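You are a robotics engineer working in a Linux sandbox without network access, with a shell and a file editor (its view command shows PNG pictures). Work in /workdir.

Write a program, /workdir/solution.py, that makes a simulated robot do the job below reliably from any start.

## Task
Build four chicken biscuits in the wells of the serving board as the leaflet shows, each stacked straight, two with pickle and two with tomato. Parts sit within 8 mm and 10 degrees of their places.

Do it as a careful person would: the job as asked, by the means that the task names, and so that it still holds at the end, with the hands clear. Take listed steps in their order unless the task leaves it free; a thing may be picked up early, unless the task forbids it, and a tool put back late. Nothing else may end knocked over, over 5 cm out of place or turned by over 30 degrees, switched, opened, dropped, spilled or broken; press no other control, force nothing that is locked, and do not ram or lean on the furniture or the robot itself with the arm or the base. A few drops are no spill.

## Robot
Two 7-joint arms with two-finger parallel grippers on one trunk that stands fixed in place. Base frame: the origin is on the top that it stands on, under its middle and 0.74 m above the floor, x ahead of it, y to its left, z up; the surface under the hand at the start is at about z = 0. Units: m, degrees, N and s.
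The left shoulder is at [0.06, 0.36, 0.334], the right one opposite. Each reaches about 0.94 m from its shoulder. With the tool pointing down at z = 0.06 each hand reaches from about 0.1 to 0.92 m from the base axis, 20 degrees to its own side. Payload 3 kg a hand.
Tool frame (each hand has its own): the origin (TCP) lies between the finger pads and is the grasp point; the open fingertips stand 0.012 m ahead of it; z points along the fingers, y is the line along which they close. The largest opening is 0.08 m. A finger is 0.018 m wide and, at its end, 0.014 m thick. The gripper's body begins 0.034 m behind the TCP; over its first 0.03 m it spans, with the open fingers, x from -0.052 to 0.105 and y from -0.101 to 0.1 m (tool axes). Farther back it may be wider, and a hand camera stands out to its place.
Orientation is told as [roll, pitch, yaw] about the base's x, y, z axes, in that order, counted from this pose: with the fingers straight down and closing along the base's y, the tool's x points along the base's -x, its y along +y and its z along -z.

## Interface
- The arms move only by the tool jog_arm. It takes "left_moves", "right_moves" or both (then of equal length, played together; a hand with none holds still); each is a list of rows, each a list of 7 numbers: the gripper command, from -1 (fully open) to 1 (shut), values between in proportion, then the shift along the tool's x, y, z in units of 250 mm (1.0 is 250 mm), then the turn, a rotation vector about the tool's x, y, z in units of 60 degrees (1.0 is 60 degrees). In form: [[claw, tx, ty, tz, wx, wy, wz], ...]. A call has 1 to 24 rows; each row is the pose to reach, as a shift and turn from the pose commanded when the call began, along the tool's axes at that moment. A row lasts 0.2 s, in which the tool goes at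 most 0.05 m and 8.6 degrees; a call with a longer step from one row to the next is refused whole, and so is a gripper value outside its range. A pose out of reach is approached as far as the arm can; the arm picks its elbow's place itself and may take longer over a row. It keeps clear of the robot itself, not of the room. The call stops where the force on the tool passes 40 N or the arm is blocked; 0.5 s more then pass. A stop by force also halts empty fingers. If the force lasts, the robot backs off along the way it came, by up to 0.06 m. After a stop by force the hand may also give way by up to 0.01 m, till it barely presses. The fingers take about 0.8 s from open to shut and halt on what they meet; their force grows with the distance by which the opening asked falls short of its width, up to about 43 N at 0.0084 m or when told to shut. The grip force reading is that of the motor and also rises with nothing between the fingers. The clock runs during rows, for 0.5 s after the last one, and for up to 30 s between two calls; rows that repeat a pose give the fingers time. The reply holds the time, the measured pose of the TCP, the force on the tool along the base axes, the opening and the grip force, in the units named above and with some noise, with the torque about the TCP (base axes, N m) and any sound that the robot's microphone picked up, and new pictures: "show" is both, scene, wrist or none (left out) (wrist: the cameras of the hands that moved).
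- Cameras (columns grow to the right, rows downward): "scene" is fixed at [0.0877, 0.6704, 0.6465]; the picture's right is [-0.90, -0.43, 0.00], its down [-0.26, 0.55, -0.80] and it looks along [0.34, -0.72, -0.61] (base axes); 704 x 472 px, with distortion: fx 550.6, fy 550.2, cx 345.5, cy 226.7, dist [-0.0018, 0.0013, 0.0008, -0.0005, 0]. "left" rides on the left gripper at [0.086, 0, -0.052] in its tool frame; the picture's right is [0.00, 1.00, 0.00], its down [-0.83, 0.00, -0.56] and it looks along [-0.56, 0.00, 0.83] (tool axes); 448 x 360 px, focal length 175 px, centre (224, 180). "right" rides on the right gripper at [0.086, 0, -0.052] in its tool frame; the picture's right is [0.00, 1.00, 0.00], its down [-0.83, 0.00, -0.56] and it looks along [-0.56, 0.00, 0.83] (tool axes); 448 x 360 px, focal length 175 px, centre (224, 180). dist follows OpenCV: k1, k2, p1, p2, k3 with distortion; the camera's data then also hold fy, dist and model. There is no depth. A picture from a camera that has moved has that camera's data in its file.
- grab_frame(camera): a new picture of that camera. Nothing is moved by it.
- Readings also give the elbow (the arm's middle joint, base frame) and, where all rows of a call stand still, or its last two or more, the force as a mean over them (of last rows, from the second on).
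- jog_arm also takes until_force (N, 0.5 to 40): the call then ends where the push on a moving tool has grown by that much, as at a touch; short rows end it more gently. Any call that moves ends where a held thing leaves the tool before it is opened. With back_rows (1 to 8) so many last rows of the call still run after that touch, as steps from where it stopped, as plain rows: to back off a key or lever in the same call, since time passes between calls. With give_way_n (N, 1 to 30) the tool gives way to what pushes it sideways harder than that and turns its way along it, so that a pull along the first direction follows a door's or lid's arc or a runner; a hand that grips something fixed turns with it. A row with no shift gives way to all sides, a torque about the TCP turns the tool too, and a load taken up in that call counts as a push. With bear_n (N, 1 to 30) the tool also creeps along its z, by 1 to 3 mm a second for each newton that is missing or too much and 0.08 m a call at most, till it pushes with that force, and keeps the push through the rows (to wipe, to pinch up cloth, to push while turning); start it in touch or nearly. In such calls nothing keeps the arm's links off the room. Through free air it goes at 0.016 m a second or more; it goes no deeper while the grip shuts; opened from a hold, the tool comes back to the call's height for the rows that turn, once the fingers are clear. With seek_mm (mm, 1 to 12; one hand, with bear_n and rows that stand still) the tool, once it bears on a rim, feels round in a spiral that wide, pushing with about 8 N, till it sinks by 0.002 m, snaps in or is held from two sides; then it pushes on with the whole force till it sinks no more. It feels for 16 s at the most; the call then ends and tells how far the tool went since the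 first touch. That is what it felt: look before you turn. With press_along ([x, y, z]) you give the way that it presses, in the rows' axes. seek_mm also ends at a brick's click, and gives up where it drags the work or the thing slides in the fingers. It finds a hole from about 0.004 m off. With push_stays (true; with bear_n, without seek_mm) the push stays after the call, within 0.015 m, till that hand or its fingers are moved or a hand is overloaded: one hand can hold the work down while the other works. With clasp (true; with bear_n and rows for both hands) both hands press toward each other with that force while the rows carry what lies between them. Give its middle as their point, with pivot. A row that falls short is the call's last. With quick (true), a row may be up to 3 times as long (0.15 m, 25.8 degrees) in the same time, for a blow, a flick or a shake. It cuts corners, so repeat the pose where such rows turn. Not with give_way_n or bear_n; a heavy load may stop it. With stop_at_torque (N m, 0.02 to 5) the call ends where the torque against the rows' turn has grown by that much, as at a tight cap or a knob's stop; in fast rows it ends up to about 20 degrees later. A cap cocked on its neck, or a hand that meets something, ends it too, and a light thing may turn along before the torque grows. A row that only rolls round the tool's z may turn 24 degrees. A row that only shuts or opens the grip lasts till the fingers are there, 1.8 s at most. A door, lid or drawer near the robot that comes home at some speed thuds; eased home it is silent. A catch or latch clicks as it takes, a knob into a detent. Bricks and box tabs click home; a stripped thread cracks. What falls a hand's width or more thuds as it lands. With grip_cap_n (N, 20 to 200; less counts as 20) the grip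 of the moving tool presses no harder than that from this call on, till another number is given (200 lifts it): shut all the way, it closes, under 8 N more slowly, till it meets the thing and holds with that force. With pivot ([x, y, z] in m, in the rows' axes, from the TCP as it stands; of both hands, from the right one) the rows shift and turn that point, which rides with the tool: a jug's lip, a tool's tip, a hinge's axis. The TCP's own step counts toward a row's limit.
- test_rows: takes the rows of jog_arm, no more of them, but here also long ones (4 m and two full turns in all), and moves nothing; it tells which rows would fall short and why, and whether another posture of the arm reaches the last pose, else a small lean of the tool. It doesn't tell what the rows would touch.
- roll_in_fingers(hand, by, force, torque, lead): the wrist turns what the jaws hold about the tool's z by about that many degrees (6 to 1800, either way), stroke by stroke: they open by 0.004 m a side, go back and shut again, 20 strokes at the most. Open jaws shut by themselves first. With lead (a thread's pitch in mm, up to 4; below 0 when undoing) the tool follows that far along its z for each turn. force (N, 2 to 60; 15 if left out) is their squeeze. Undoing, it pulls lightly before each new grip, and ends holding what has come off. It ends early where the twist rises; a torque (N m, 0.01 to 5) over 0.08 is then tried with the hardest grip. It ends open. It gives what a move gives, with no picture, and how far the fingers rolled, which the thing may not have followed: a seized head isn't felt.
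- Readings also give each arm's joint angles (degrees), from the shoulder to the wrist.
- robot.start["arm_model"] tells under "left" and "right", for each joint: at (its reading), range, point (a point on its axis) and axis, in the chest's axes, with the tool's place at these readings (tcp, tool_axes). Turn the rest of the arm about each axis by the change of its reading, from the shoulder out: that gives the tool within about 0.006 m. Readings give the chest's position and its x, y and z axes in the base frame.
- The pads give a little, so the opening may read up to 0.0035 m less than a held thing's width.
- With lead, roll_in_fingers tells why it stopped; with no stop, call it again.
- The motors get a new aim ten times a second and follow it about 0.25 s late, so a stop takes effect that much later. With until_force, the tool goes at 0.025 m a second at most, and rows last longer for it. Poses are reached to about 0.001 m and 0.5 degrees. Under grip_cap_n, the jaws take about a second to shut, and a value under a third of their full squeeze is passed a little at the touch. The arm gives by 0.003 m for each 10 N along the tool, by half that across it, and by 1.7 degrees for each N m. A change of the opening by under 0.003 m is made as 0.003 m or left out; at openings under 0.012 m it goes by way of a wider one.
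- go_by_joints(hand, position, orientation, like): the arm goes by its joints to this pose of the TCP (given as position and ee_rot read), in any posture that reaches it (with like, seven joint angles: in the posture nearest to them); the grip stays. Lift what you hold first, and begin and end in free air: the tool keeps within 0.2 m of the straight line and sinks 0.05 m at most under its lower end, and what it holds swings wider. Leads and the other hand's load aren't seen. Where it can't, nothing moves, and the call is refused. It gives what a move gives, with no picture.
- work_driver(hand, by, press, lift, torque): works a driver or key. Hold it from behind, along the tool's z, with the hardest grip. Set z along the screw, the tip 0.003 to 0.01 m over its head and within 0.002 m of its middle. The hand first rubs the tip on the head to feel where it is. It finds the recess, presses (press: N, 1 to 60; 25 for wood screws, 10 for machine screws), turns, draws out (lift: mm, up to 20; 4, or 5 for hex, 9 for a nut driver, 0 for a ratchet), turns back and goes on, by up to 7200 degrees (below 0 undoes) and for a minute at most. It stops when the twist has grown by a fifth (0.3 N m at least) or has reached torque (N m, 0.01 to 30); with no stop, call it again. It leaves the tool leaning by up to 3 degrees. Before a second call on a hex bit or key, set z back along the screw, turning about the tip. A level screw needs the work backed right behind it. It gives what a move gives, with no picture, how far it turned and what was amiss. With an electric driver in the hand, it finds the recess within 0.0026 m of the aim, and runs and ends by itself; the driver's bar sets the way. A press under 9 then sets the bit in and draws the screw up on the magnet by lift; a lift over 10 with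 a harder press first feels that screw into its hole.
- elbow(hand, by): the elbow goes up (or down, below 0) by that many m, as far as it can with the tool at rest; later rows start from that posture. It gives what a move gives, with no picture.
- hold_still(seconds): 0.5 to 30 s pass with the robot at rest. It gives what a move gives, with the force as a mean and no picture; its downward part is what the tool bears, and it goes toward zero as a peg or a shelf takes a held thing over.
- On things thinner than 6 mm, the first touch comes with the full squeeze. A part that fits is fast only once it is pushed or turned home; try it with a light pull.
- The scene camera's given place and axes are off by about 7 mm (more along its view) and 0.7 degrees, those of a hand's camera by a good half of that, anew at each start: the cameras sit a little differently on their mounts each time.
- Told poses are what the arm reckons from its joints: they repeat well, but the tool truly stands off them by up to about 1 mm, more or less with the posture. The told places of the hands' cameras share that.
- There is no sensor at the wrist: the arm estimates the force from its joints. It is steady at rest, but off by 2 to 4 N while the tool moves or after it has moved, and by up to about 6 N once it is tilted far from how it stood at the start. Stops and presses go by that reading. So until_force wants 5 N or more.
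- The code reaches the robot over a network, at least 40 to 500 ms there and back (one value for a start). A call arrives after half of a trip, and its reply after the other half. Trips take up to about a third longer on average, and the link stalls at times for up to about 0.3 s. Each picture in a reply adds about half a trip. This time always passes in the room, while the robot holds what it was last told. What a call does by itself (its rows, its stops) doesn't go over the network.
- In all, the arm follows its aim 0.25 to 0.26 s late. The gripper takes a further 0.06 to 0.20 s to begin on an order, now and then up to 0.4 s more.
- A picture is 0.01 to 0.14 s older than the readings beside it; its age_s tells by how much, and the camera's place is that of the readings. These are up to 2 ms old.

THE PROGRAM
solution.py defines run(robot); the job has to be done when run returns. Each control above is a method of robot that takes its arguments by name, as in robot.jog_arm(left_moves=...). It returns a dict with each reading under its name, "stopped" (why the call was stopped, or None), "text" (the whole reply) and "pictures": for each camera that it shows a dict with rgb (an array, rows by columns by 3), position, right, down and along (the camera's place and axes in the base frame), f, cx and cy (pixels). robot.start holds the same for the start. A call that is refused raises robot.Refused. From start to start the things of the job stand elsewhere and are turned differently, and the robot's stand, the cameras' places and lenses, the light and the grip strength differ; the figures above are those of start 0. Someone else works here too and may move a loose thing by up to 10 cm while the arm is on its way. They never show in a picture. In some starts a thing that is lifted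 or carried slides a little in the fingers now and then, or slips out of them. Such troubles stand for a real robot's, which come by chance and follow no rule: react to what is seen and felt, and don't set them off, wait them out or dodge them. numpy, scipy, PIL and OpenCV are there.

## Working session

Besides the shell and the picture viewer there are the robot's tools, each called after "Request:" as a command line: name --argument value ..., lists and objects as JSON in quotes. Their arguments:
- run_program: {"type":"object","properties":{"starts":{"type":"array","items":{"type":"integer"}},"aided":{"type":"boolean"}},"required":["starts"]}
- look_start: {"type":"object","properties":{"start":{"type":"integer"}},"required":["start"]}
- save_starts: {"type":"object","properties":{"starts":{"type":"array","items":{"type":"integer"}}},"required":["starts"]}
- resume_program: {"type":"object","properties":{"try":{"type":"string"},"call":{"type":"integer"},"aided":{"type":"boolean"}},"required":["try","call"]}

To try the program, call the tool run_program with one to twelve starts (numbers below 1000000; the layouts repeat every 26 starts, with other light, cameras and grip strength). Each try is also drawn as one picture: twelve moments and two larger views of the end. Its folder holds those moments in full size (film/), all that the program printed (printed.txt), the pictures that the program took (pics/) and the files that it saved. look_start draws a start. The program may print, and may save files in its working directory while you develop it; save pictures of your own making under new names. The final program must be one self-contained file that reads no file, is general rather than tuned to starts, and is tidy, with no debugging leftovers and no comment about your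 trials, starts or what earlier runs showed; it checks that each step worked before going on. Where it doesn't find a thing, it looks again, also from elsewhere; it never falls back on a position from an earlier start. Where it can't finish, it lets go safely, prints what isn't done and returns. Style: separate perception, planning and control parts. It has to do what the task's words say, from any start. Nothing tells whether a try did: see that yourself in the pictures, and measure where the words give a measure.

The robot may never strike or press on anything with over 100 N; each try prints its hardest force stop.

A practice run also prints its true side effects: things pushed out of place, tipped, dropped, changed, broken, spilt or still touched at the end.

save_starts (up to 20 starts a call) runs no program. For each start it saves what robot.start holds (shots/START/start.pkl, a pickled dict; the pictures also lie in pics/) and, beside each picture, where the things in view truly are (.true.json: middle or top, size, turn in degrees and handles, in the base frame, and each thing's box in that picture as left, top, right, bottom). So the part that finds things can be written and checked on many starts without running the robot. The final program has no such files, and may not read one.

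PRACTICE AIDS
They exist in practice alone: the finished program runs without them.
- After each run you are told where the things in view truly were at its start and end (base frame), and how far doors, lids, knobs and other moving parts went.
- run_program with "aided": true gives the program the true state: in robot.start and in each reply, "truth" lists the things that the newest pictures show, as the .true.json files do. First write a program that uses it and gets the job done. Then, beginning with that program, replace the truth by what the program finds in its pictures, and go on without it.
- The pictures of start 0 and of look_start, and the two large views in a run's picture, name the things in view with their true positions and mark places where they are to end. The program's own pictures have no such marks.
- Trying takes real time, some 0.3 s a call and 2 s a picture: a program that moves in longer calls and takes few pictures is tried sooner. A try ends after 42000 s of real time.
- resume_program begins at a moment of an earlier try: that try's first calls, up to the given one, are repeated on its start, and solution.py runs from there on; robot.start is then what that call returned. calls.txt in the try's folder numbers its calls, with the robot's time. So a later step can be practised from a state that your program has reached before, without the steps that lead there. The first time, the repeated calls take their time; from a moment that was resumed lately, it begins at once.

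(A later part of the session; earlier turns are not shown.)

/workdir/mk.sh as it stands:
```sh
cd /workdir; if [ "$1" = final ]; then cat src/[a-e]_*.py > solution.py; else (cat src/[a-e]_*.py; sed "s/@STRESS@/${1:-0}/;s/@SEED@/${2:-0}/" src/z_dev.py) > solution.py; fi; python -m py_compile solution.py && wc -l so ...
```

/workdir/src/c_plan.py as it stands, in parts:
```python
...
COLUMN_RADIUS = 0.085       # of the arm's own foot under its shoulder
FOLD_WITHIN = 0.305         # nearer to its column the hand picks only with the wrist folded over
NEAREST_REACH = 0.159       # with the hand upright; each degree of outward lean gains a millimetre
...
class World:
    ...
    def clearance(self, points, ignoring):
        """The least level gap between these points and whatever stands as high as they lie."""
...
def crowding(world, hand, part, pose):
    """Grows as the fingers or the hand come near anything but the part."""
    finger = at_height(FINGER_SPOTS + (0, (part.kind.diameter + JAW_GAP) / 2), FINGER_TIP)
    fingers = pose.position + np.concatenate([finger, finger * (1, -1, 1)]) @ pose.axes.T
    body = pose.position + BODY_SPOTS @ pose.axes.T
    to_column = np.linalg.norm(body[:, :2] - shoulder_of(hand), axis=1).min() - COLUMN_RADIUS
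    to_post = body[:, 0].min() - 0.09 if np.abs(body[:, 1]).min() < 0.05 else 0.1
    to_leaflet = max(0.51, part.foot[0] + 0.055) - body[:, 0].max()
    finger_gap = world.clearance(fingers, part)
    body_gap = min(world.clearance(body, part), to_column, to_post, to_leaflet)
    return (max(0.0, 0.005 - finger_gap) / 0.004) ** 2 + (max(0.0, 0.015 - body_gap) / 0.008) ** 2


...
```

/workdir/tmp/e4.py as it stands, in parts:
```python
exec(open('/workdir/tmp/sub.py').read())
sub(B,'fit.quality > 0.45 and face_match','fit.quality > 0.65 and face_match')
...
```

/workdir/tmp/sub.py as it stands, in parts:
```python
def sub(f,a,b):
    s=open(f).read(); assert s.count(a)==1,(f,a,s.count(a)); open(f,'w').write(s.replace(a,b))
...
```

View /workdir/tmp/a.png

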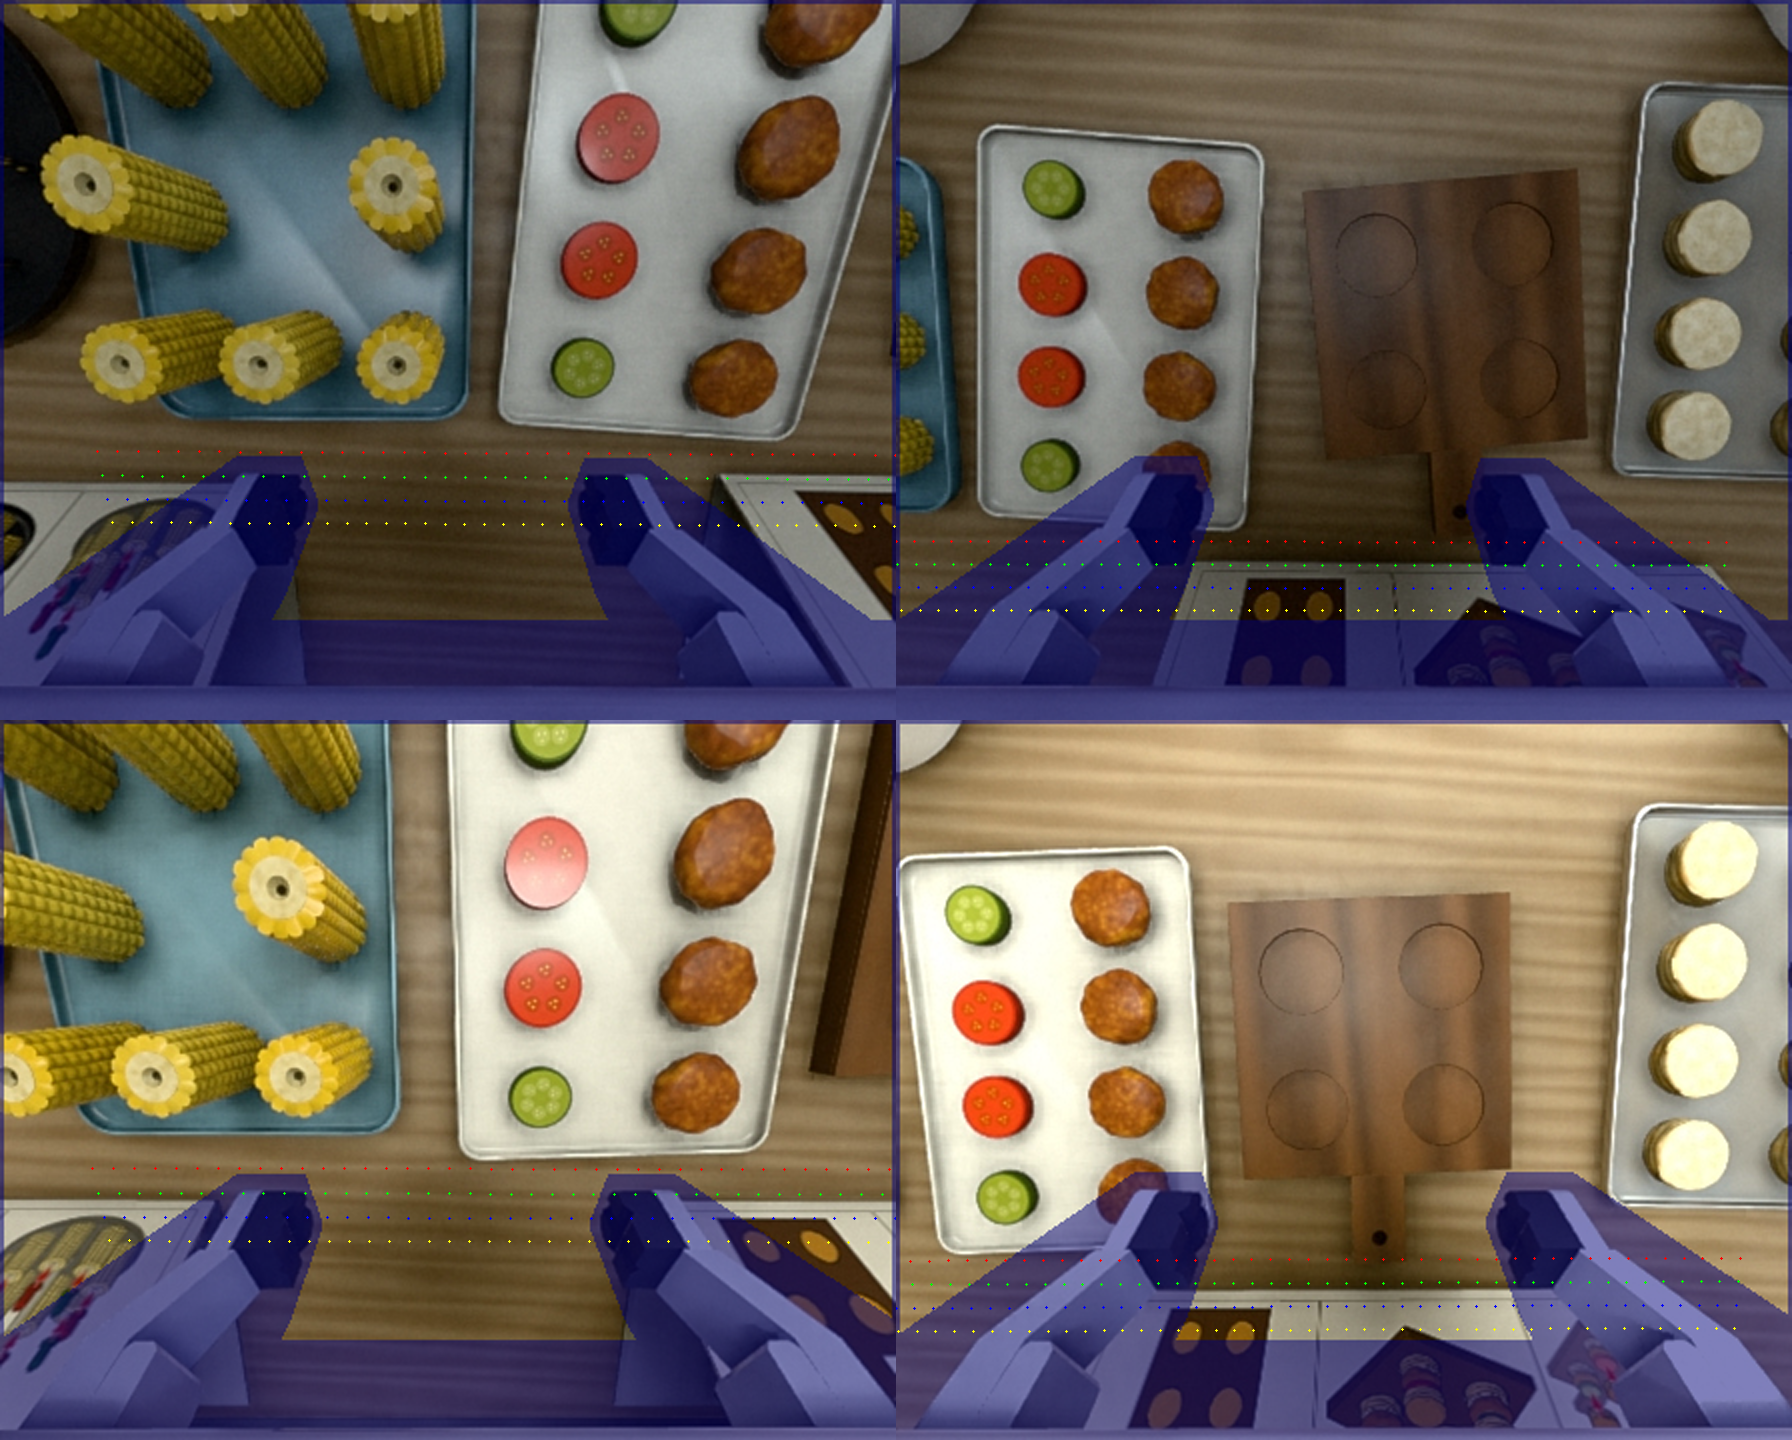

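```bash
cd /workdir && cat tmp/sub.py && python - <<'E'
exec(open('/workdir/tmp/sub.py').read())
sub(C,"""    to_leaflet = max(0.51, part.foot[0] + 0.055) - body[:, 0].max()
    finger_gap = world.clearance(fingers, part)
    body_gap = min(world.clearance(body, part), to_column, to_post, to_leaflet)
    return (max(0.0, 0.005 - finger_gap) / 0.004) ** 2 + (max(0.0, 0.015 - body_gap) / 0.008) ** 2
""","""    to_leaflet = max(LEAFLET_X, part.foot[0] + 0.055) - body[:, 0].max()
    body_gaps = np.array([world.clearance(body, part), to_column, to_post, to_leaflet])
    return float((max(0.0, 0.005 - world.clearance(fingers, part)) / 0.004) ** 2
                 + np.sum((np.maximum(0.0, 0.015 - body_gaps) / 0.008) ** 2))
""")
sub(C,"FOLD_WITHIN = 0.305 ","LEAFLET_X = 0.532           # where the leaflet leans at the height of the hand's body\nFOLD_WITHIN = 0.305 ")
E
python tmp/gc.py 037_start39 037_start41 037_start47 | grep -v 'yaw -[456]0\|yaw  [56]0'; cat src/b_percept.py
```

```text
def sub(f,a,b):
    s=open(f).read(); assert s.count(a)==1,(f,a,s.count(a)); open(f,'w').write(s.replace(a,b))
A,B,C,D,J,Z=['/workdir/src/'+x+'.py' for x in ('a_common','b_percept','c_plan','d_control','e_job','z_dev')]
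037_start39 [ 0.432 -0.248  0.004] Frame(x=np.float64(0.3291368994055253), y=np.float64(-0.1915654876759437), yaw=np.float64(176.259508352514)) [-0.107  0.049]
  yaw -30 cost  4.81 finger   7.0 body  -1.9 true -10.3 xmax 0.513
  yaw -20 cost  6.02 finger   6.6 body  -4.3 true  -6.0 xmax 0.500
  yaw -10 cost  5.33 finger   6.8 body  -3.3 true  -5.0 xmax 0.484
  yaw   0 cost  5.51 finger   7.1 body  -3.8 true  -7.0 xmax 0.467
  yaw  10 cost  5.35 finger   6.6 body  -3.3 true -11.7 xmax 0.484
  yaw  20 cost  5.83 finger   7.3 body  -3.9 true  -3.1 xmax 0.500
  yaw  30 cost  1.97 finger   3.2 body   5.4 true  14.7 xmax 0.513
  yaw  40 cost  3.56 finger  -1.1 body  19.0 true  22.0 xmax 0.524
037_start41 [ 0.438 -0.248  0.004] Frame(x=np.float64(0.33008222385075275), y=np.float64(-0.19996507466746), yaw=np.float64(0.8856414255667597)) [ 0.107 -0.049]
  yaw -30 cost  4.87 finger   4.0 body  -1.8 true -11.1 xmax 0.519
  yaw -20 cost  5.57 finger   7.0 body  -3.5 true  -5.0 xmax 0.506
  yaw -10 cost  5.59 finger   6.6 body  -3.7 true  -1.8 xmax 0.490
  yaw   0 cost  5.22 finger   7.5 body  -3.3 true  -4.7 xmax 0.473
  yaw  10 cost  5.10 finger   6.7 body  -2.9 true -10.9 xmax 0.490
  yaw  20 cost  3.85 finger   6.8 body  -0.2 true   2.1 xmax 0.506
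  yaw  30 cost  0.40 finger   4.9 body  14.2 true  20.3 xmax 0.519
  yaw  40 cost  4.47 finger   0.2 body  22.5 true  26.3 xmax 0.530
037_start47 [ 0.435 -0.245  0.004] Frame(x=np.float64(0.32904354128390767), y=np.float64(-0.19457618233613755), yaw=np.float64(-0.947949427535302)) [ 0.107 -0.049]
  yaw -30 cost  6.34 finger   5.6 body  -4.6 true  -8.2 xmax 0.516
  yaw -20 cost  5.34 finger   7.6 body  -3.1 true  -2.2 xmax 0.502
  yaw -10 cost  4.75 finger   7.5 body  -2.2 true  -1.2 xmax 0.487
  yaw   0 cost  5.70 finger   8.3 body  -4.1 true  -3.5 xmax 0.470
  yaw  10 cost  5.09 finger   7.4 body  -2.9 true  -8.9 xmax 0.487
  yaw  20 cost  4.45 finger   7.8 body  -1.4 true   0.5 xmax 0.502
  yaw  30 cost  0.40 finger   4.6 body  13.1 true  18.1 xmax 0.516
  yaw  40 cost  3.41 finger   0.0 body  22.8 true  25.8 xmax 0.527
# ======================================================================================================
# Perception
# ======================================================================================================

GRID = 0.002                # cell size of the top views in which parts are sought
RING_POINTS = 48
TRAY_BRIGHTNESS = 175       # pictures are scaled so that the trays come out this bright
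SLANTS = [UP] + [at_height(way * np.sin(tilt), np.cos(tilt))
                 for tilt in np.radians([13, 24, 36, 50, 65, 80]) for way in circle(12)]

Sighting = namedtuple('Sighting', 'kind foot quality view')


@dataclass
class Mount:
    """How a hand camera differs from what is told: shift and turn in its own axes, and colour gains."""
    shift: np.ndarray = field(default_factory=lambda: np.zeros(3))
    turn: np.ndarray = field(default_factory=lambda: np.zeros(3))
    gains: np.ndarray = field(default_factory=lambda: np.ones(3))

    def balance_white(self, pictures):
        """Takes the trays, the brightest nearly grey things in view, as the standard of white."""
        pixels = np.concatenate([cv2.blur(p['rgb'], (5, 5))[:230:3, ::3].reshape(-1, 3) for p in pictures]) + 1.0
        pixels = pixels[pixels.max(axis=1) < 250]
        grey = pixels[:, 2] >= np.percentile(pixels[:, 2], 88)
        for _ in range(3):
            self.gains = np.median(pixels[grey, 1:2] / pixels[grey], axis=0)
            tint = np.ptp(np.log(pixels * self.gains), axis=1)
            grey = (tint < 0.09) & (pixels[:, 1] > np.median(pixels[:, 1]))
        self.gains *= TRAY_BRIGHTNESS / np.median(pixels[grey, 1])


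class View:
    """A picture of a hand camera, with the pose and the opening that the hand had."""

    def __init__(self, picture, mount, tool, opening):
        self.picture, self.mount, self.tool, self.opening = picture, mount, tool, opening
        rgb = cv2.GaussianBlur((picture['rgb'] * mount.gains / 255.0).astype(np.float32), (0, 0), 0.7)
        self.lab = cv2.cvtColor(np.clip(rgb, 0, 1), cv2.COLOR_RGB2Lab) * np.float32([0.6, 1, 1])
        smooth = cv2.GaussianBlur(rgb, (0, 0), 0.8)
        self.saturation = 1 - smooth.min(axis=2) / (smooth.max(axis=2) + 0.004)
        red, green, blue = cv2.split(smooth ** 2)       # in linear light, glare leaves the hue alone
        self.hue = np.degrees(np.arctan2(np.sqrt(3) * (green - blue), 2 * red - green - blue)).astype(np.float32)
        raw = cv2.blur(picture['rgb'], (3, 3)).astype(np.float32)
        self.burnt_out = ramps(raw[..., 0], (248, 300), 3) * ramps(raw[..., 1], (232, 300), 6)
        self.clear = self._past_fingers()

    @property
    def camera(self):
        told = np.array([self.picture[key] for key in ('right', 'down', 'along')])
        return Pose(self.picture['position'] + self.mount.shift @ told,
                    Rotation.from_rotvec(self.mount.turn).as_matrix() @ told)

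    def project(self, points):
        camera = self.camera
        local = (points - camera.position) @ camera.axes.T
        return local[..., :2] / np.maximum(local[..., 2:], 1e-3) * self.picture['f'] + (
            self.picture['cx'], self.picture['cy'])

    def hull(self, points):
        return cv2.convexHull(np.round(np.clip(self.project(points), -4000, 4000)).astype(np.int32))

    def _past_fingers(self):
        clear = np.ones(self.hue.shape, np.float32)
        clear[312:] = 0
        pad = [(x, y, z) for x in (-0.010, 0.010) for y in (0.0, 0.015) for z in (-0.012, 0.012)]
        link = [(x, y, z) for x in (-0.010, 0.016) for y, z in ((0.004, -0.012), (0.008, -0.045), (0.035, -0.030))]
        for side in (-1, 1):
            finger = (np.array(pad + link) + (0, self.opening / 2, 0)) * (1, side, 1)
            cv2.fillConvexPoly(clear, self.hull(self.tool.position + finger @ self.tool.axes.T), 0)
        return cv2.erode(clear, np.ones((5, 5), np.uint8), borderValue=0)

    def hide(self, points):
        """Marks what lies behind this convex body as unseen."""
        cv2.fillConvexPoly(self.clear, self.hull(points), 0)

    def colour_match(self, kind):
        """The pale bases lose their colour in an overexposed picture."""
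        match = ramps(self.hue, kind.hue, 2.5) * ramps(self.saturation, kind.saturation, 0.04)
        return np.maximum(match, self.burnt_out) if kind is BASE else match


def ramps(values, limits, softness):
    """1 well inside the limits, 0 well outside."""
    margin = np.minimum(values - limits[0], limits[1] - values)
    return np.clip(0.5 + margin / (2 * softness), 0, 1).astype(np.float32)


def sample(image, pixels):
    pixels = np.clip(pixels, -100, 2000).astype(np.float32)
    return cv2.remap(image, pixels[..., 0], pixels[..., 1], cv2.INTER_LINEAR, borderValue=0)


def grid_round(centre, reach, cell):
    steps = np.arange(-np.ceil(reach / cell), np.ceil(reach / cell) + 1) * cell
    return np.stack(np.meshgrid(centre[0] + steps, centre[1] + steps, indexing='ij'), axis=-1)


def body_points(kind, foot, normal=UP):
    rings = [at_height(circle(RING_POINTS) * radius, height) for radius, height in kind.profile]
    return foot + tilted(np.concatenate(rings), normal)


def silhouette(view, kind, foot, normal=UP):
    """Points on a part's outline, their outward normals in the picture, and which lie on its lowest ring."""
    points = body_points(kind, foot, normal)
    order = cv2.convexHull(view.project(points).astype(np.float32), returnPoints=False).ravel()
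    points = points[order]
    pixels = view.project(points)
    along = np.roll(pixels, -1, axis=0) - np.roll(pixels, 1, axis=0)
    normals = along[:, ::-1] * (1, -1) / (np.linalg.norm(along, axis=1, keepdims=True) + 1e-9)
    normals *= np.sign(np.sum(normals * (pixels - pixels.mean(0)), axis=1, keepdims=True))
    return points, normals, order < RING_POINTS


def cross_sections(view, image, pixels, normals, half_length):
    """The image along each normal, at half-pixel steps, and whether nothing hides the middle of each."""
    offsets = np.arange(-half_length, half_length + 0.01, 0.5)
    lines = pixels[:, None] + normals[:, None] * offsets[:, None]
    seen = sample(view.clear, lines[:, np.abs(offsets) <= 2]).min(axis=1) > 0.99
    return offsets, sample(image, lines), seen


def strongest_near(offsets, response, expected, window):
    """For each cross-section the place and the height of the peak that lies near the expected place."""
    near = np.abs(offsets - expected[:, None]) <= np.reshape(window, (-1, 1))
    near[:, [0, -1]] = False
    index = np.clip(np.argmax(np.where(near, response, -np.inf), axis=1), 1, len(offsets) - 2)
    before, peak, after = (response[np.arange(len(index)), index + step] for step in (-1, 0, 1))
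    is_peak = (peak >= before) & (peak >= after)
    shift = 0.25 * (after - before) / np.maximum(2 * peak - before - after, 1e-6)
    return offsets[index] + np.where(is_peak, shift, 0), np.where(is_peak, peak, 0)


def robust_solve(jacobian, measured, weights, start, scale):
    solution = np.array(start, float)
    for _ in range(6):
        trust = weights / (1 + ((measured - jacobian @ solution) / scale) ** 2)
        normal = jacobian.T @ (jacobian * trust[:, None])
        solution = np.linalg.solve(normal + 1e-3 * np.eye(len(solution)), jacobian.T @ (trust * measured))
    return solution


def fit_outline(view, kind, foot, reach=0.004, directions=np.eye(3)[:2], foot_trust=0.25, normal=UP):
    """Shifts a part along the directions till its outline lies on colour edges. Gives a Sighting or None.

    The edge at the foot of a lying part counts for little, since its shadow begins there."""
    quality = 0.0
    for search in (reach, 0.001):
        points, normals, at_foot = silhouette(view, kind, foot, normal)
        trust = np.where(at_foot, foot_trust, 1.0)
        pixels = view.project(points)
        jacobian = np.stack([np.sum((view.project(points + 1e-3 * d) - pixels) * normals, axis=1) / 1e-3
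                             for d in directions], axis=1)
        per_mm = view.picture['f'] / np.linalg.norm(foot - view.camera.position) / 1000
        half_length = np.ceil(np.linalg.norm(jacobian, axis=1).max() * search * 1.5 + 2.5 * per_mm + 3)
        offsets, colours, seen = cross_sections(view, view.lab, pixels, normals, min(half_length, 60))
        if np.sum(trust * seen) < 0.5 * np.sum(trust):
            return None
        jacobian, trust = jacobian[seen], trust[seen]
        edge = np.linalg.norm(ndimage.gaussian_filter1d(colours[seen], 1.2, axis=1, order=1), axis=2) * 2
        shifts = np.array(list(product(np.arange(-search, search + 1e-5, 0.0005), repeat=len(directions))))
        index = np.clip(np.round((shifts @ jacobian.T - offsets[0]) * 2).astype(int), 0, len(offsets) - 1)
        blurred = ndimage.gaussian_filter1d(np.sqrt(edge), max(1.0, 1.5 * per_mm), axis=1)
        shift = shifts[np.argmax(blurred[np.arange(len(trust)), index] @ trust)]
        measured, strength = strongest_near(offsets, edge, jacobian @ shift, 1.0 + 2.0 * per_mm)
        found = np.clip(strength / 2.5, 0, 1)
        shift = robust_solve(jacobian, measured, trust * found, shift, 0.4 + 1.0 * per_mm)
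        misfit = (measured - jacobian @ shift) / (0.7 + 1.8 * per_mm)
        inner, outer = (colours[seen][np.arange(len(trust)), np.searchsorted(offsets[1:], measured + gap)]
                        for gap in (-1.5 - 1.5 * per_mm, 1.5 + 1.5 * per_mm))
        contrast = np.clip(np.linalg.norm(inner - outer, axis=1) / 9.0, 0, 1)
        quality = float(np.sum(trust * (found > 0) * contrast * np.exp(-misfit ** 2)) / np.sum(trust))
        foot = foot + shift @ directions
    return Sighting(kind, foot, quality, view)


def face_match(view, kind, foot, normal=UP):
    """The share of a part's top face that has the colour of its kind."""
    spots = np.concatenate([circle(12) * kind.diameter * share for share in (0.12, 0.25, 0.37)])
    pixels = view.project(foot + tilted(at_height(spots, kind.height), normal))[None]
    seen = sample(view.clear, pixels) > 0.99
    return float(np.sum(sample(view.colour_match(kind), pixels) * seen) / max(seen.sum(), 18))


def disc_kernel(radius):
    cells = grid_round((0, 0), radius, GRID)
    kernel = (np.linalg.norm(cells, axis=-1) <= radius).astype(np.float32)
    return kernel / kernel.sum()


def find_parts(view, kind, floor, centre, reach):
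    """All parts of a kind that lie flat at this height within reach of the centre, best first."""
    radius = kind.diameter / 2
    cells = grid_round(centre, reach + radius + 0.01, GRID)
    pixels = view.project(at_height(cells, floor + kind.profile[-2][1]))
    seen = (sample(view.clear, pixels) > 0.99).astype(np.float32)
    face = disc_kernel(0.8 * radius)
    share_seen = cv2.filter2D(seen, -1, face)
    filled = cv2.filter2D(sample(view.colour_match(kind), pixels) * seen, -1, face) / np.maximum(share_seen, 0.6)

    lab = sample(view.lab, pixels)
    contrast, count = np.zeros_like(seen), np.zeros_like(seen)
    for way in circle(24):
        inner, outer = (tuple(-np.round(way * (radius + gap) / GRID).astype(int)) for gap in (-0.004, 0.004))
        both = np.roll(seen, inner, (0, 1)) * np.roll(seen, outer, (0, 1))
        step = np.linalg.norm(np.roll(lab, inner, (0, 1)) - np.roll(lab, outer, (0, 1)), axis=-1)
        contrast += both * np.minimum(step / 10.0, 1)
        count += both
    score = cv2.GaussianBlur(filled * contrast / np.maximum(count, 14), (0, 0), 1.0)
    score[np.linalg.norm(cells - centre[:2], axis=-1) > reach] = 0

    peaks = np.argwhere((score > 0.55) & (score == ndimage.maximum_filter(score, int(radius / GRID) | 1)))
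    fits = [fit_outline(view, kind, at_height(cells[i, j], floor)) for i, j in peaks]
    sightings = []
    for fit in sorted((f for f in fits if f and f.quality > 0.5), key=lambda f: -f.quality):
        if all(distance(fit.foot, other.foot) > radius for other in sightings):
            sightings.append(fit)
    return sightings


def find_held(view, kind, foot, normal):
    """The Sighting of a held part, which may have slid along the jaws. None if it is gone or askew."""
    along_jaws = np.cross(view.tool.axes[:, 1], normal)
    fit = fit_outline(view, kind, foot, 0.010, along_jaws[None], foot_trust=1.0, normal=normal)
    return fit if fit and fit.quality > 0.56 else None


def meeting_point(sightings):
    """The foot on which sightings from different places agree best, and the worst miss."""
    lift = UP * sightings[0].kind.profile[-2][1]
    cameras = np.array([s.view.camera.position for s in sightings])
    rays = np.array([s.foot + lift for s in sightings]) - cameras
    rays /= np.linalg.norm(rays, axis=1, keepdims=True)
    across = np.eye(3) - rays[:, :, None] * rays[:, None, :]
    point = np.linalg.lstsq(across.sum(axis=0), np.einsum('nij,nj->i', across, cameras), rcond=None)[0]
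    return point - lift, np.linalg.norm(np.einsum('nij,nj->ni', across, point - cameras), axis=1).max()


def locate_parts(views, kind, centre, reach):
    """The feet of all parts of a kind that at least two of the views show, at any height, best first."""
    sightings = [s for view in views for floor in (TRAY_FLOOR, 0.035)
                 for s in find_parts(view, kind, floor, centre, reach)]
    guesses = []
    for first, second in combinations(sightings, 2):
        if first.view is not second.view:
            foot, miss = meeting_point([first, second])
            if miss < 0.003 and -0.008 < foot[2] < 0.075 and all(np.linalg.norm(foot - g) > 0.006 for g in guesses):
                guesses.append(foot)
    rated = []
    for guess in guesses:
        fits = [fit for fit in (fit_outline(view, kind, guess, 0.002) for view in views)
                if fit and fit.quality > 0.5 and face_match(fit.view, kind, fit.foot) > 0.5]
        if len(fits) > 1 and np.linalg.norm(meeting_point(fits)[0] - guess) < 0.012:
            rated.append((sum(fit.quality for fit in fits), meeting_point(fits)[0]))
    feet = []
    for _, foot in sorted(rated, key=lambda pair: -pair[0]):
        if all(distance(foot, other) > kind.diameter / 3 for other in feet):
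            feet.append(foot)
    return feet


def fit_slant(views, kind, foot):
    """The foot and the normal of a part that may lie aslant on something."""
    views = sorted(views, key=lambda view: distance(view.camera.position, foot))[:5]
    rated = [(0.0, foot, UP)]
    for normal in SLANTS:
        guess = foot + (UP - normal) * kind.height / 2
        for reach in (0.006, 0.001):
            fits = [fit for fit in (fit_outline(view, kind, guess, reach, normal=normal) for view in views)
                    if fit and fit.quality > 0.4]
            if len(fits) < 2:
                break
            guess = meeting_point(fits)[0]
        else:
            rated.append((sum(fit.quality for fit in fits), guess, normal))
    return max(rated, key=lambda entry: entry[0])[1:]


def refind(view, kind, foot, normal=UP):
    """The foot of a part that should lie near this one, or None. One view only confirms a part that lies aslant."""
    if normal[2] < 1:
        fit = fit_outline(view, kind, foot, normal=normal)
        return foot if fit and fit.quality > 0.65 and face_match(view, kind, fit.foot, normal) > 0.4 else None
    sightings = find_parts(view, kind, foot[2], foot, 0.02)
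    return sightings[0].foot if sightings else None


def group_sightings(sightings):
    """One list for each part."""
    tracks = []
    for sighting in sightings:
        for track in tracks:
            if track[0].kind is sighting.kind and distance(track[0].foot, sighting.foot) < 0.025:
                track.append(sighting)
                break
        else:
            tracks.append([sighting])
    return tracks


def calibrate_mount(mount, tracks):
    """Adjusts the mount till the sightings of each part, taken from different poses, agree.

    Gives the disagreement that is left, in pixels."""
    middles = [[s.foot + UP * s.kind.profile[-2][1] for s in track] for track in tracks]
    pixels = [[s.view.project(m) for s, m in zip(track, points)] for track, points in zip(tracks, middles)]
    start = np.array([np.mean(points, axis=0) for points in middles])

    def residuals(unknowns):
        mount.shift, mount.turn = unknowns[:3] / 1000, np.radians(unknowns[3:6])
        places = start + at_height(unknowns[6:].reshape(-1, 2) / 1000, 0.0)
        errors = [s.view.project(place) - pixel for track, seen, place in zip(tracks, pixels, places)
                  for s, pixel in zip(track, seen)]
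        return np.concatenate(errors + [unknowns[:3] * 0.06, unknowns[3:6] * 0.8])

    guess = np.concatenate([mount.shift * 1000, np.degrees(mount.turn), np.zeros(2 * len(tracks))])
    best = least_squares(residuals, guess, loss='cauchy', f_scale=0.7)
    return float(np.median(np.abs(residuals(best.x)[:-6])))


def board_likeness(view):
    """The board's wood is redder than the table's."""
    return ramps(view.hue, (4, 24), 4.5) * ramps(view.saturation, (0.15, 2), 0.04) * 2 - 1


def tray_likeness(view):
    return ramps(view.saturation, (-1, 0.18), 0.08) * 2 - 1


Slab = namedtuple('Slab', 'outline top likeness')       # likeness: +1 on the thing, -1 beside it
BOARD = Slab(BOARD_OUTLINE, BOARD_TOP, board_likeness)
TRAY = Slab(TRAY_HALF_SIZE * [(-1, -1), (1, -1), (1, 1), (-1, 1)], TRAY_RIM, tray_likeness)


def points_along(outline):
    """Points on the straight stretches of an outline, with their outward normals."""
    points, normals = [], []
    for first, last in zip(outline, np.roll(outline, -1, axis=0)):
        length = np.linalg.norm(last - first)
        for gone in np.arange(0.012, length - 0.010, 0.006):
            points.append(first + (last - first) * gone / length)
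            normals.append((last - first)[::-1] * (1, -1) / length)
    return np.array(points), np.array(normals)


def fit_slab(view, slab, frame):
    """Shifts and turns the board or a tray till its outline lies on its edge. Gives the frame and the quality."""
    rim, outward = points_along(slab.outline)
    likeness = slab.likeness(view)
    quality = 0.0
    for search in (0.008, 0.004, 0.002):
        flat, ways = frame.to_base(rim), outward @ frame.turn
        side_in_view = np.sum((view.camera.position[:2] - flat) * ways, axis=1) > 0
        points = at_height(flat, np.where(side_in_view, 0.0, slab.top))
        pixels = view.project(points)
        along = view.project(points + at_height(ways[:, ::-1] * (-1e-3, 1e-3), 0.0)) - pixels
        across = (view.project(points + at_height(ways * 1e-3, 0.0)) - pixels) / 1e-3
        normals = along[:, ::-1] * (1, -1) / (np.linalg.norm(along, axis=1, keepdims=True) + 1e-9)
        gain = np.sum(normals * across, axis=1)
        normals, gain = normals * np.sign(gain)[:, None], np.abs(gain) + 1e-6
        offsets, sections, seen = cross_sections(view, likeness, pixels, normals, 24)
        fall = ndimage.gaussian_filter1d(sections, 2.5, axis=1, order=1) * -2
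        measured, strength = strongest_near(offsets, fall, np.zeros(len(rim)), 1.5 + gain * search)
        found = seen * (strength > 0.18)
        lever = rim[:, 0] * outward[:, 1] - rim[:, 1] * outward[:, 0]
        jacobian = np.column_stack([ways, lever / 0.1])
        weights = found * np.where(side_in_view, 0.5, 1.0)
        if np.linalg.eigvalsh(jacobian.T @ (jacobian * weights[:, None]))[0] < 1:
            return frame, 0.0
        step = robust_solve(jacobian, measured / gain, weights, np.zeros(3), search / 3)
        frame = Frame(frame.x + step[0], frame.y + step[1], frame.yaw + np.degrees(step[2] / 0.1))
        quality = float(np.sum(found * (np.abs(measured / gain - jacobian @ step) < 0.0025)) / seen.sum())
    return frame, quality


def find_slab(view, slab, centre, reach, last_seen=None):
    """Seeks the board or a tray at any turn within reach of the centre. Gives its Frame or None.

    Where the view leaves the turn in doubt, the one nearest to that last seen wins."""
    cell, half = 0.005, 0.2
    cells = grid_round(centre, reach + half, cell)
    pixels = view.project(at_height(cells, 0.012))
    likeness = sample(slab.likeness(view), pixels) * (sample(view.clear, pixels) > 0.99)
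    size = len(grid_round((0, 0), half, cell))
    band = np.ones((7, 7), np.uint8)
    best_score, best = -np.inf, None
    for yaw in range(0, 360, 3):
        corners = Frame(0.0, 0.0, yaw).to_base(slab.outline)[:, ::-1] / cell + size // 2
        shape = cv2.fillPoly(np.zeros((size, size), np.float32), [np.round(corners * 16).astype(np.int32)], 1, shift=4)
        template = 2 * shape - cv2.dilate(shape, band) - 0.8 * cv2.erode(shape, band)
        scores = cv2.matchTemplate(likeness, template, cv2.TM_CCORR)
        if last_seen and abs(wrapped(yaw - last_seen.yaw)) < 45:
            scores += 80
        i, j = np.unravel_index(np.argmax(scores), scores.shape)
        if scores[i, j] > best_score:
            best_score, best = scores[i, j], Frame(*cells[i + size // 2, j + size // 2], wrapped(yaw))
    frame, quality = fit_slab(view, slab, best)
    return frame if quality > 0.55 else None


def find_cobs(views, centre, reach):
    """Points on the table over which the views show something yellow that stands as tall as a corn cob."""
    cells = grid_round(centre, reach, 0.005)
    votes, count = np.zeros((2, *cells.shape[:2]), np.float32)
    for view in views:
        yellow = ramps(view.hue, (36, 54), 2.0) * ramps(view.saturation, (0.5, 2), 0.05)
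        yellow = cv2.morphologyEx(yellow, cv2.MORPH_CLOSE, np.ones((9, 9), np.uint8))
        for height in (0.015, 0.03, 0.045):
            pixels = view.project(at_height(cells, height))
            seen = sample(view.clear, pixels) > 0.99
            votes += seen * sample(yellow, pixels)
            count += seen
    return cells[ndimage.binary_opening(votes > 0.65 * np.maximum(count, 3), np.ones((3, 3)))]
```

```bash
cd /workdir && sh mk.sh && cat src/z_dev.py | head -90; cat tmp/res.py
```

```text
1507 solution.py


# ---------------- development recorder (not part of the final program)
import pickle as _pk, sys as _sys, traceback as _tb
_out = open('out.txt', 'w')
def say(*a): print(*a, file=_out, flush=True)
_REC = []; _JOB = []
STRESS, SEED = @STRESS@, @SEED@
if STRESS: MAX_SETBACKS = 30
_TN = {'biscuit base': BASE, 'biscuit crown': CROWN, 'fried chicken round': CHICKEN, 'tomato slice': TOMATO, 'pickle slice': PICKLE}
def _calls(n=5):
    who = _sys._getframe(2); chain = []
    while who and len(chain) < n: chain.append(who.f_code.co_name); who = who.f_back
    return chain
class _Spy:
    def __init__(s, r): s._r = r; s.start = r.start; s.Refused = r.Refused; s.n = 0; s.t = 0; s.truth = None; s.sq = []; s.dropped = None; s.rng = np.random.default_rng(int(r.start['left_position'][0] * 1e4) + SEED)
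    def __getattr__(s, name):
        f = getattr(s._r, name)
        def call(**k):
            s.n += 1; chain = _calls()
            if STRESS and name == 'jog_arm' and _JOB[0].hold and 'set_down' not in chain and 'put_aside' not in chain and 'withdraw' not in chain and s.dropped is not _JOB[0].hold.part:
                rows = [v for x, v in k.items() if 'moves' in x][0]
                for i in range(len(rows) - 2):
                    if s.rng.random() < STRESS:
                        for r in rows[i:i + 2]: r[0] -= 0.15
                        s.dropped = _JOB[0].hold.part; say('  DROP call', s.n, s.dropped.kind.name, 'row', i, 'of', len(rows), chain[2:4]); break
            try: L = f(**k)
            except s.Refused as e:
                s.n -= 1; say('  !! call', s.n, name, 'REFUSED', str(e)[:100]); raise
            s.t = L.get('time_s', s.t)
            if L.get('truth') is not None and L.get('pictures'): s.truth = L['truth']
            if name == 'jog_arm' and 'squeeze' in chain: s.sq += ['%.1f/%.1f' % (L[h + '_grip_width'] * 1000, L[h + '_gripper_force']) for h in SIDES if h + '_moves' in k]
            odd = [x for x in L if 'reach' in x or 'sound' in x]
            if name == 'test_rows' and 'every row is in reach' not in L['text']: say('    reach', s.n, chain[2], L['text'][:200].replace('\n', ' '))
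            if name != 'test_rows' and (L.get('stopped') or odd):
                h = k.get('hand') or [x for x in k if 'moves' in x][0].split('_')[0]
                say('  !! call', s.n, name, '<'.join(chain), 't', s.t, str(L.get('stopped')).split('; the commanded')[0], [(x, L[x]) for x in odd], L.get(h + '_position'), L.get(h + '_contact_force'), L.get(h + '_gripper_force'))
            return L
        return call
_photo = Hand.photograph
def _photograph(self):
    res = _photo(self); spy = self.robot; job = _JOB[0]
    who = _sys._getframe(2); tag = '<'.join([c for c in _calls(5)[1:] if c[0] not in '~<'][:2]); pose = res[1]
    kind = who.f_locals.get('kind') if who.f_code.co_name in ('look_for', 'check_hold') else None
    w = job.world
    _REC.append(dict(n=spy.n, t=spy.t, tag=tag, hand=self.name, pic=dict(res[0], rgb=cv2.imencode('.jpg', res[0]['rgb'], [cv2.IMWRITE_JPEG_QUALITY, 98, cv2.IMWRITE_JPEG_SAMPLING_FACTOR, cv2.IMWRITE_JPEG_SAMPLING_FACTOR_444])[1]), pos=pose.position, axes=pose.axes, opening=res[2], truth=spy.truth,
                     kind=getattr(kind, 'name', None), mount=(self.mount.shift, self.mount.turn, self.mount.gains), F=self.grip_force, q=self.joints,
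                     held=job.hold and job.hold[1:], board=w.board and (w.board.x, w.board.y, w.board.yaw), trays={k: v and (v.x, v.y, v.yaw) for k, v in w.trays.items()},
                     loose=[(p.kind.name, p.foot) for p in w.loose], stacks=[[(p.kind.name, p.foot) for p in s] for s in w.stacks]))
    msg = ''
    T = [t for t in spy.truth or [] if t['name'] in _TN and (kind is None or _TN[t['name']] is kind)]
    if T and kind:
        t = min(T, key=lambda t: np.linalg.norm(np.array(t['centre']) - pose.position))
        rel = (np.array(t['centre']) - UP * kind.height / 2 - pose.position) @ pose.axes * 1000
        msg = '%s %s rel %s tilt %s' % (kind.name[-8:], t['centre'], rel.round(1).tolist(), t['tilt'])
        if not np.allclose(t['size'], (kind.diameter, kind.diameter, kind.height), atol=0.0011): msg += ' size %s' % t['size']
    say('   ', spy.n, tag, 't %.0f' % spy.t, self.name[0], pose.position.round(4).tolist(), 'w', res[2], 'F', self.grip_force, msg, ' '.join(spy.sq)); spy.sq = []
    return res
Hand.photograph = _photograph
import builtins as _bi
def print(*a, **k):
    if 'file' in k: return _bi.print(*a, **k)
    s = str(a[0]); say('TROUBLE %d %s' % (_JOB[0].robot.n, s[9:]) if s.startswith('Setback') else 'END ' + s)
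def _wrap(cls, name, after):
    f = getattr(cls, name)
    def g(self, *a, **k):
        r = f(self, *a, **k); after(self, r, *a, **k); return r
    g.__code__ = g.__code__.replace(co_name='~' + name); setattr(cls, name, g)
_wrap(Job, '__init__', lambda self, r, robot: _JOB.append(self))
_wrap(Job, 'choose_grasp', lambda self, g, part: say('  grasp', part.kind.name, part.foot.round(4).tolist(), 'SLANT %.0f@%.0f dz %.0f' % (np.degrees(np.arcsin(part.slant)), bearing(part.normal), 1000 * g.offset[2]) if part.slant else '', 'r %.3f' % distance(part.foot, shoulder_of(self.hand.name)), 'off %.0f yaw %.0f lean %.0f/%.0f fold %d cost %.2f' % (np.hypot(*g.offset[:2]) * 1000, g.yaw, g.lean, g.hover_lean, g.folded, g.cost)))
_fh = find_held
def find_held(view, kind, foot, normal):
    f = _fh(view, kind, foot, normal)
    say('      held', f and (((f.foot - view.tool.position) @ view.tool.axes * 1000).round(1).tolist(), 'q %.2f face %.2f' % (f.quality, face_match(view, kind, f.foot, normal)))); return f
_wrap(Job, 'place', lambda self, r, well: say('      placed', well, self.world.stacks[well][-1].foot.round(4).tolist(), 'off %.1f' % (1000 * distance(self.world.stacks[well][-1].foot, self.world.place_in(well, 0)))))
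_wrap(Job, 'find_board', lambda self, r, *a: say('  board %.4f %.4f %.1f' % (self.world.board.x, self.world.board.y, self.world.board.yaw)))
_wrap(Job, 'note_loose', lambda self, r, views: say('  loose', [(p.kind.name[-8:], p.foot.round(3).tolist()) for p in self.world.loose if p.kind.hand == self.hand.name]))
_wrap(Job, 'unseen_stacks', lambda self, r, views: say('  stacks', [(len(s), s and round(1000 * distance(s[-1].foot, self.world.place_in(w, 0)), 1)) for w, s in enumerate(self.world.stacks)], 'UNSEEN %d' % len(r) if r else ''))
_wrap(Job, 'survey', lambda self, r, *a: [say('  ODD', t['name'], t['centre'], 'tilt', t['tilt']) for t in {t['name'] + str(t['centre']): t for q in _REC[-7:] for t in q['truth'] or []}.values() if t['name'] in _TN and t['tilt'] > 7])
_wrap(Hand, 'unwind', lambda self, r: say('    unwound', self.name, self.robot.n, self.joints.round().tolist(), _calls(5)[1:]))
_wrap(Job, 'well_confirmed', lambda self, r, view, well: r or say('  UNCONFIRMED', well))
_run = run
def run(robot):
    try: _run(_Spy(robot))
    except BaseException: say(_tb.format_exc())
    _pk.dump(_REC, open('rec.pkl', 'wb'))
"""summary of runs: python tmp/res.py 029"""
exec(open('/workdir/tmp/dev.py').read())
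import re,os
for pre in sys.argv[1:]:
  for d in sorted(glob.glob(f'/workdir/runs/{pre}*')):
    if not os.path.exists(d+'/rec.pkl'): print(d,'no rec'); continue
    R=pickle.load(open(d+'/rec.pkl','rb')); out=open(d+'/out.txt').read()
    last={}; 
    errs=[]; B=None
    for r in R:
        if r['truth']: B=trueboard(r['truth']) or B
    # every sighting of a placed part in the last views
    for r in R:
        for t in r['truth'] or []:
            k=NAME.get(t['name'])
            if k and B:
                o=np.linalg.norm(WELLS-B.to_own(np.array(t['centre'])),axis=1); w=o.argmin()
                if o[w]<0.02 and k in recipe(w) and abs(t['centre'][2]-k.height/2-WELL_FLOOR-sum(x.height for x in recipe(w)[:recipe(w).index(k)]))<0.005: last[w,k.name]=(o[w]*1000,t['tilt'],r['n'])
    sl=[]
    for r in R:
        if r['tag']=='check_hold<place':
            k=KN[r['kind']]; T=[t for t in r['truth'] or [] if NAME.get(t['name']) is k and np.linalg.norm(np.array(t['centre'])-r['pos'])<0.03]
            if T:
                rel=(np.array(T[0]['centre'])-UP*k.height/2-r['pos'])@r['axes']*1000-(0,0,k.grasp_height*1000)
                if np.abs(rel).max()>2.5 or T[0]['tilt']>5: sl.append('%d:%s x%.0f z%.0f t%d'%(r['n'],k.name[-5:],rel[0],rel[2],T[0]['tilt']))
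    e=np.array([v[:2] for v in last.values()]) if last else np.zeros((1,2))
    print(os.path.basename(d),'t %.0f placed %d max %.1f tilt %d'%(R[-1]['t'],len(last),e[:,0].max(),e[:,1].max()),'placings',out.count('placed'),'board err %.1f'%(1000*max(distance(B.to_base(w),Frame(*R[-1]['board']).to_base(w)) for w in WELLS)) if B else '','slid',sl)
    for l in out.splitlines():
        if re.search(r'END N|SLANT|DROP|ODD|TROUBLE|UNCONF|UNSEEN|!!|^\S*(Error|Exit|Refused|Trouble)',l) and not re.search('left the tool|go_by_joints REFUSED',l): print('     ',re.sub(r'stopped in row|\(left hand\)|\(right hand\)|out of reach, approached as far as the arm can|jog_arm','',l.strip())[:170])
```

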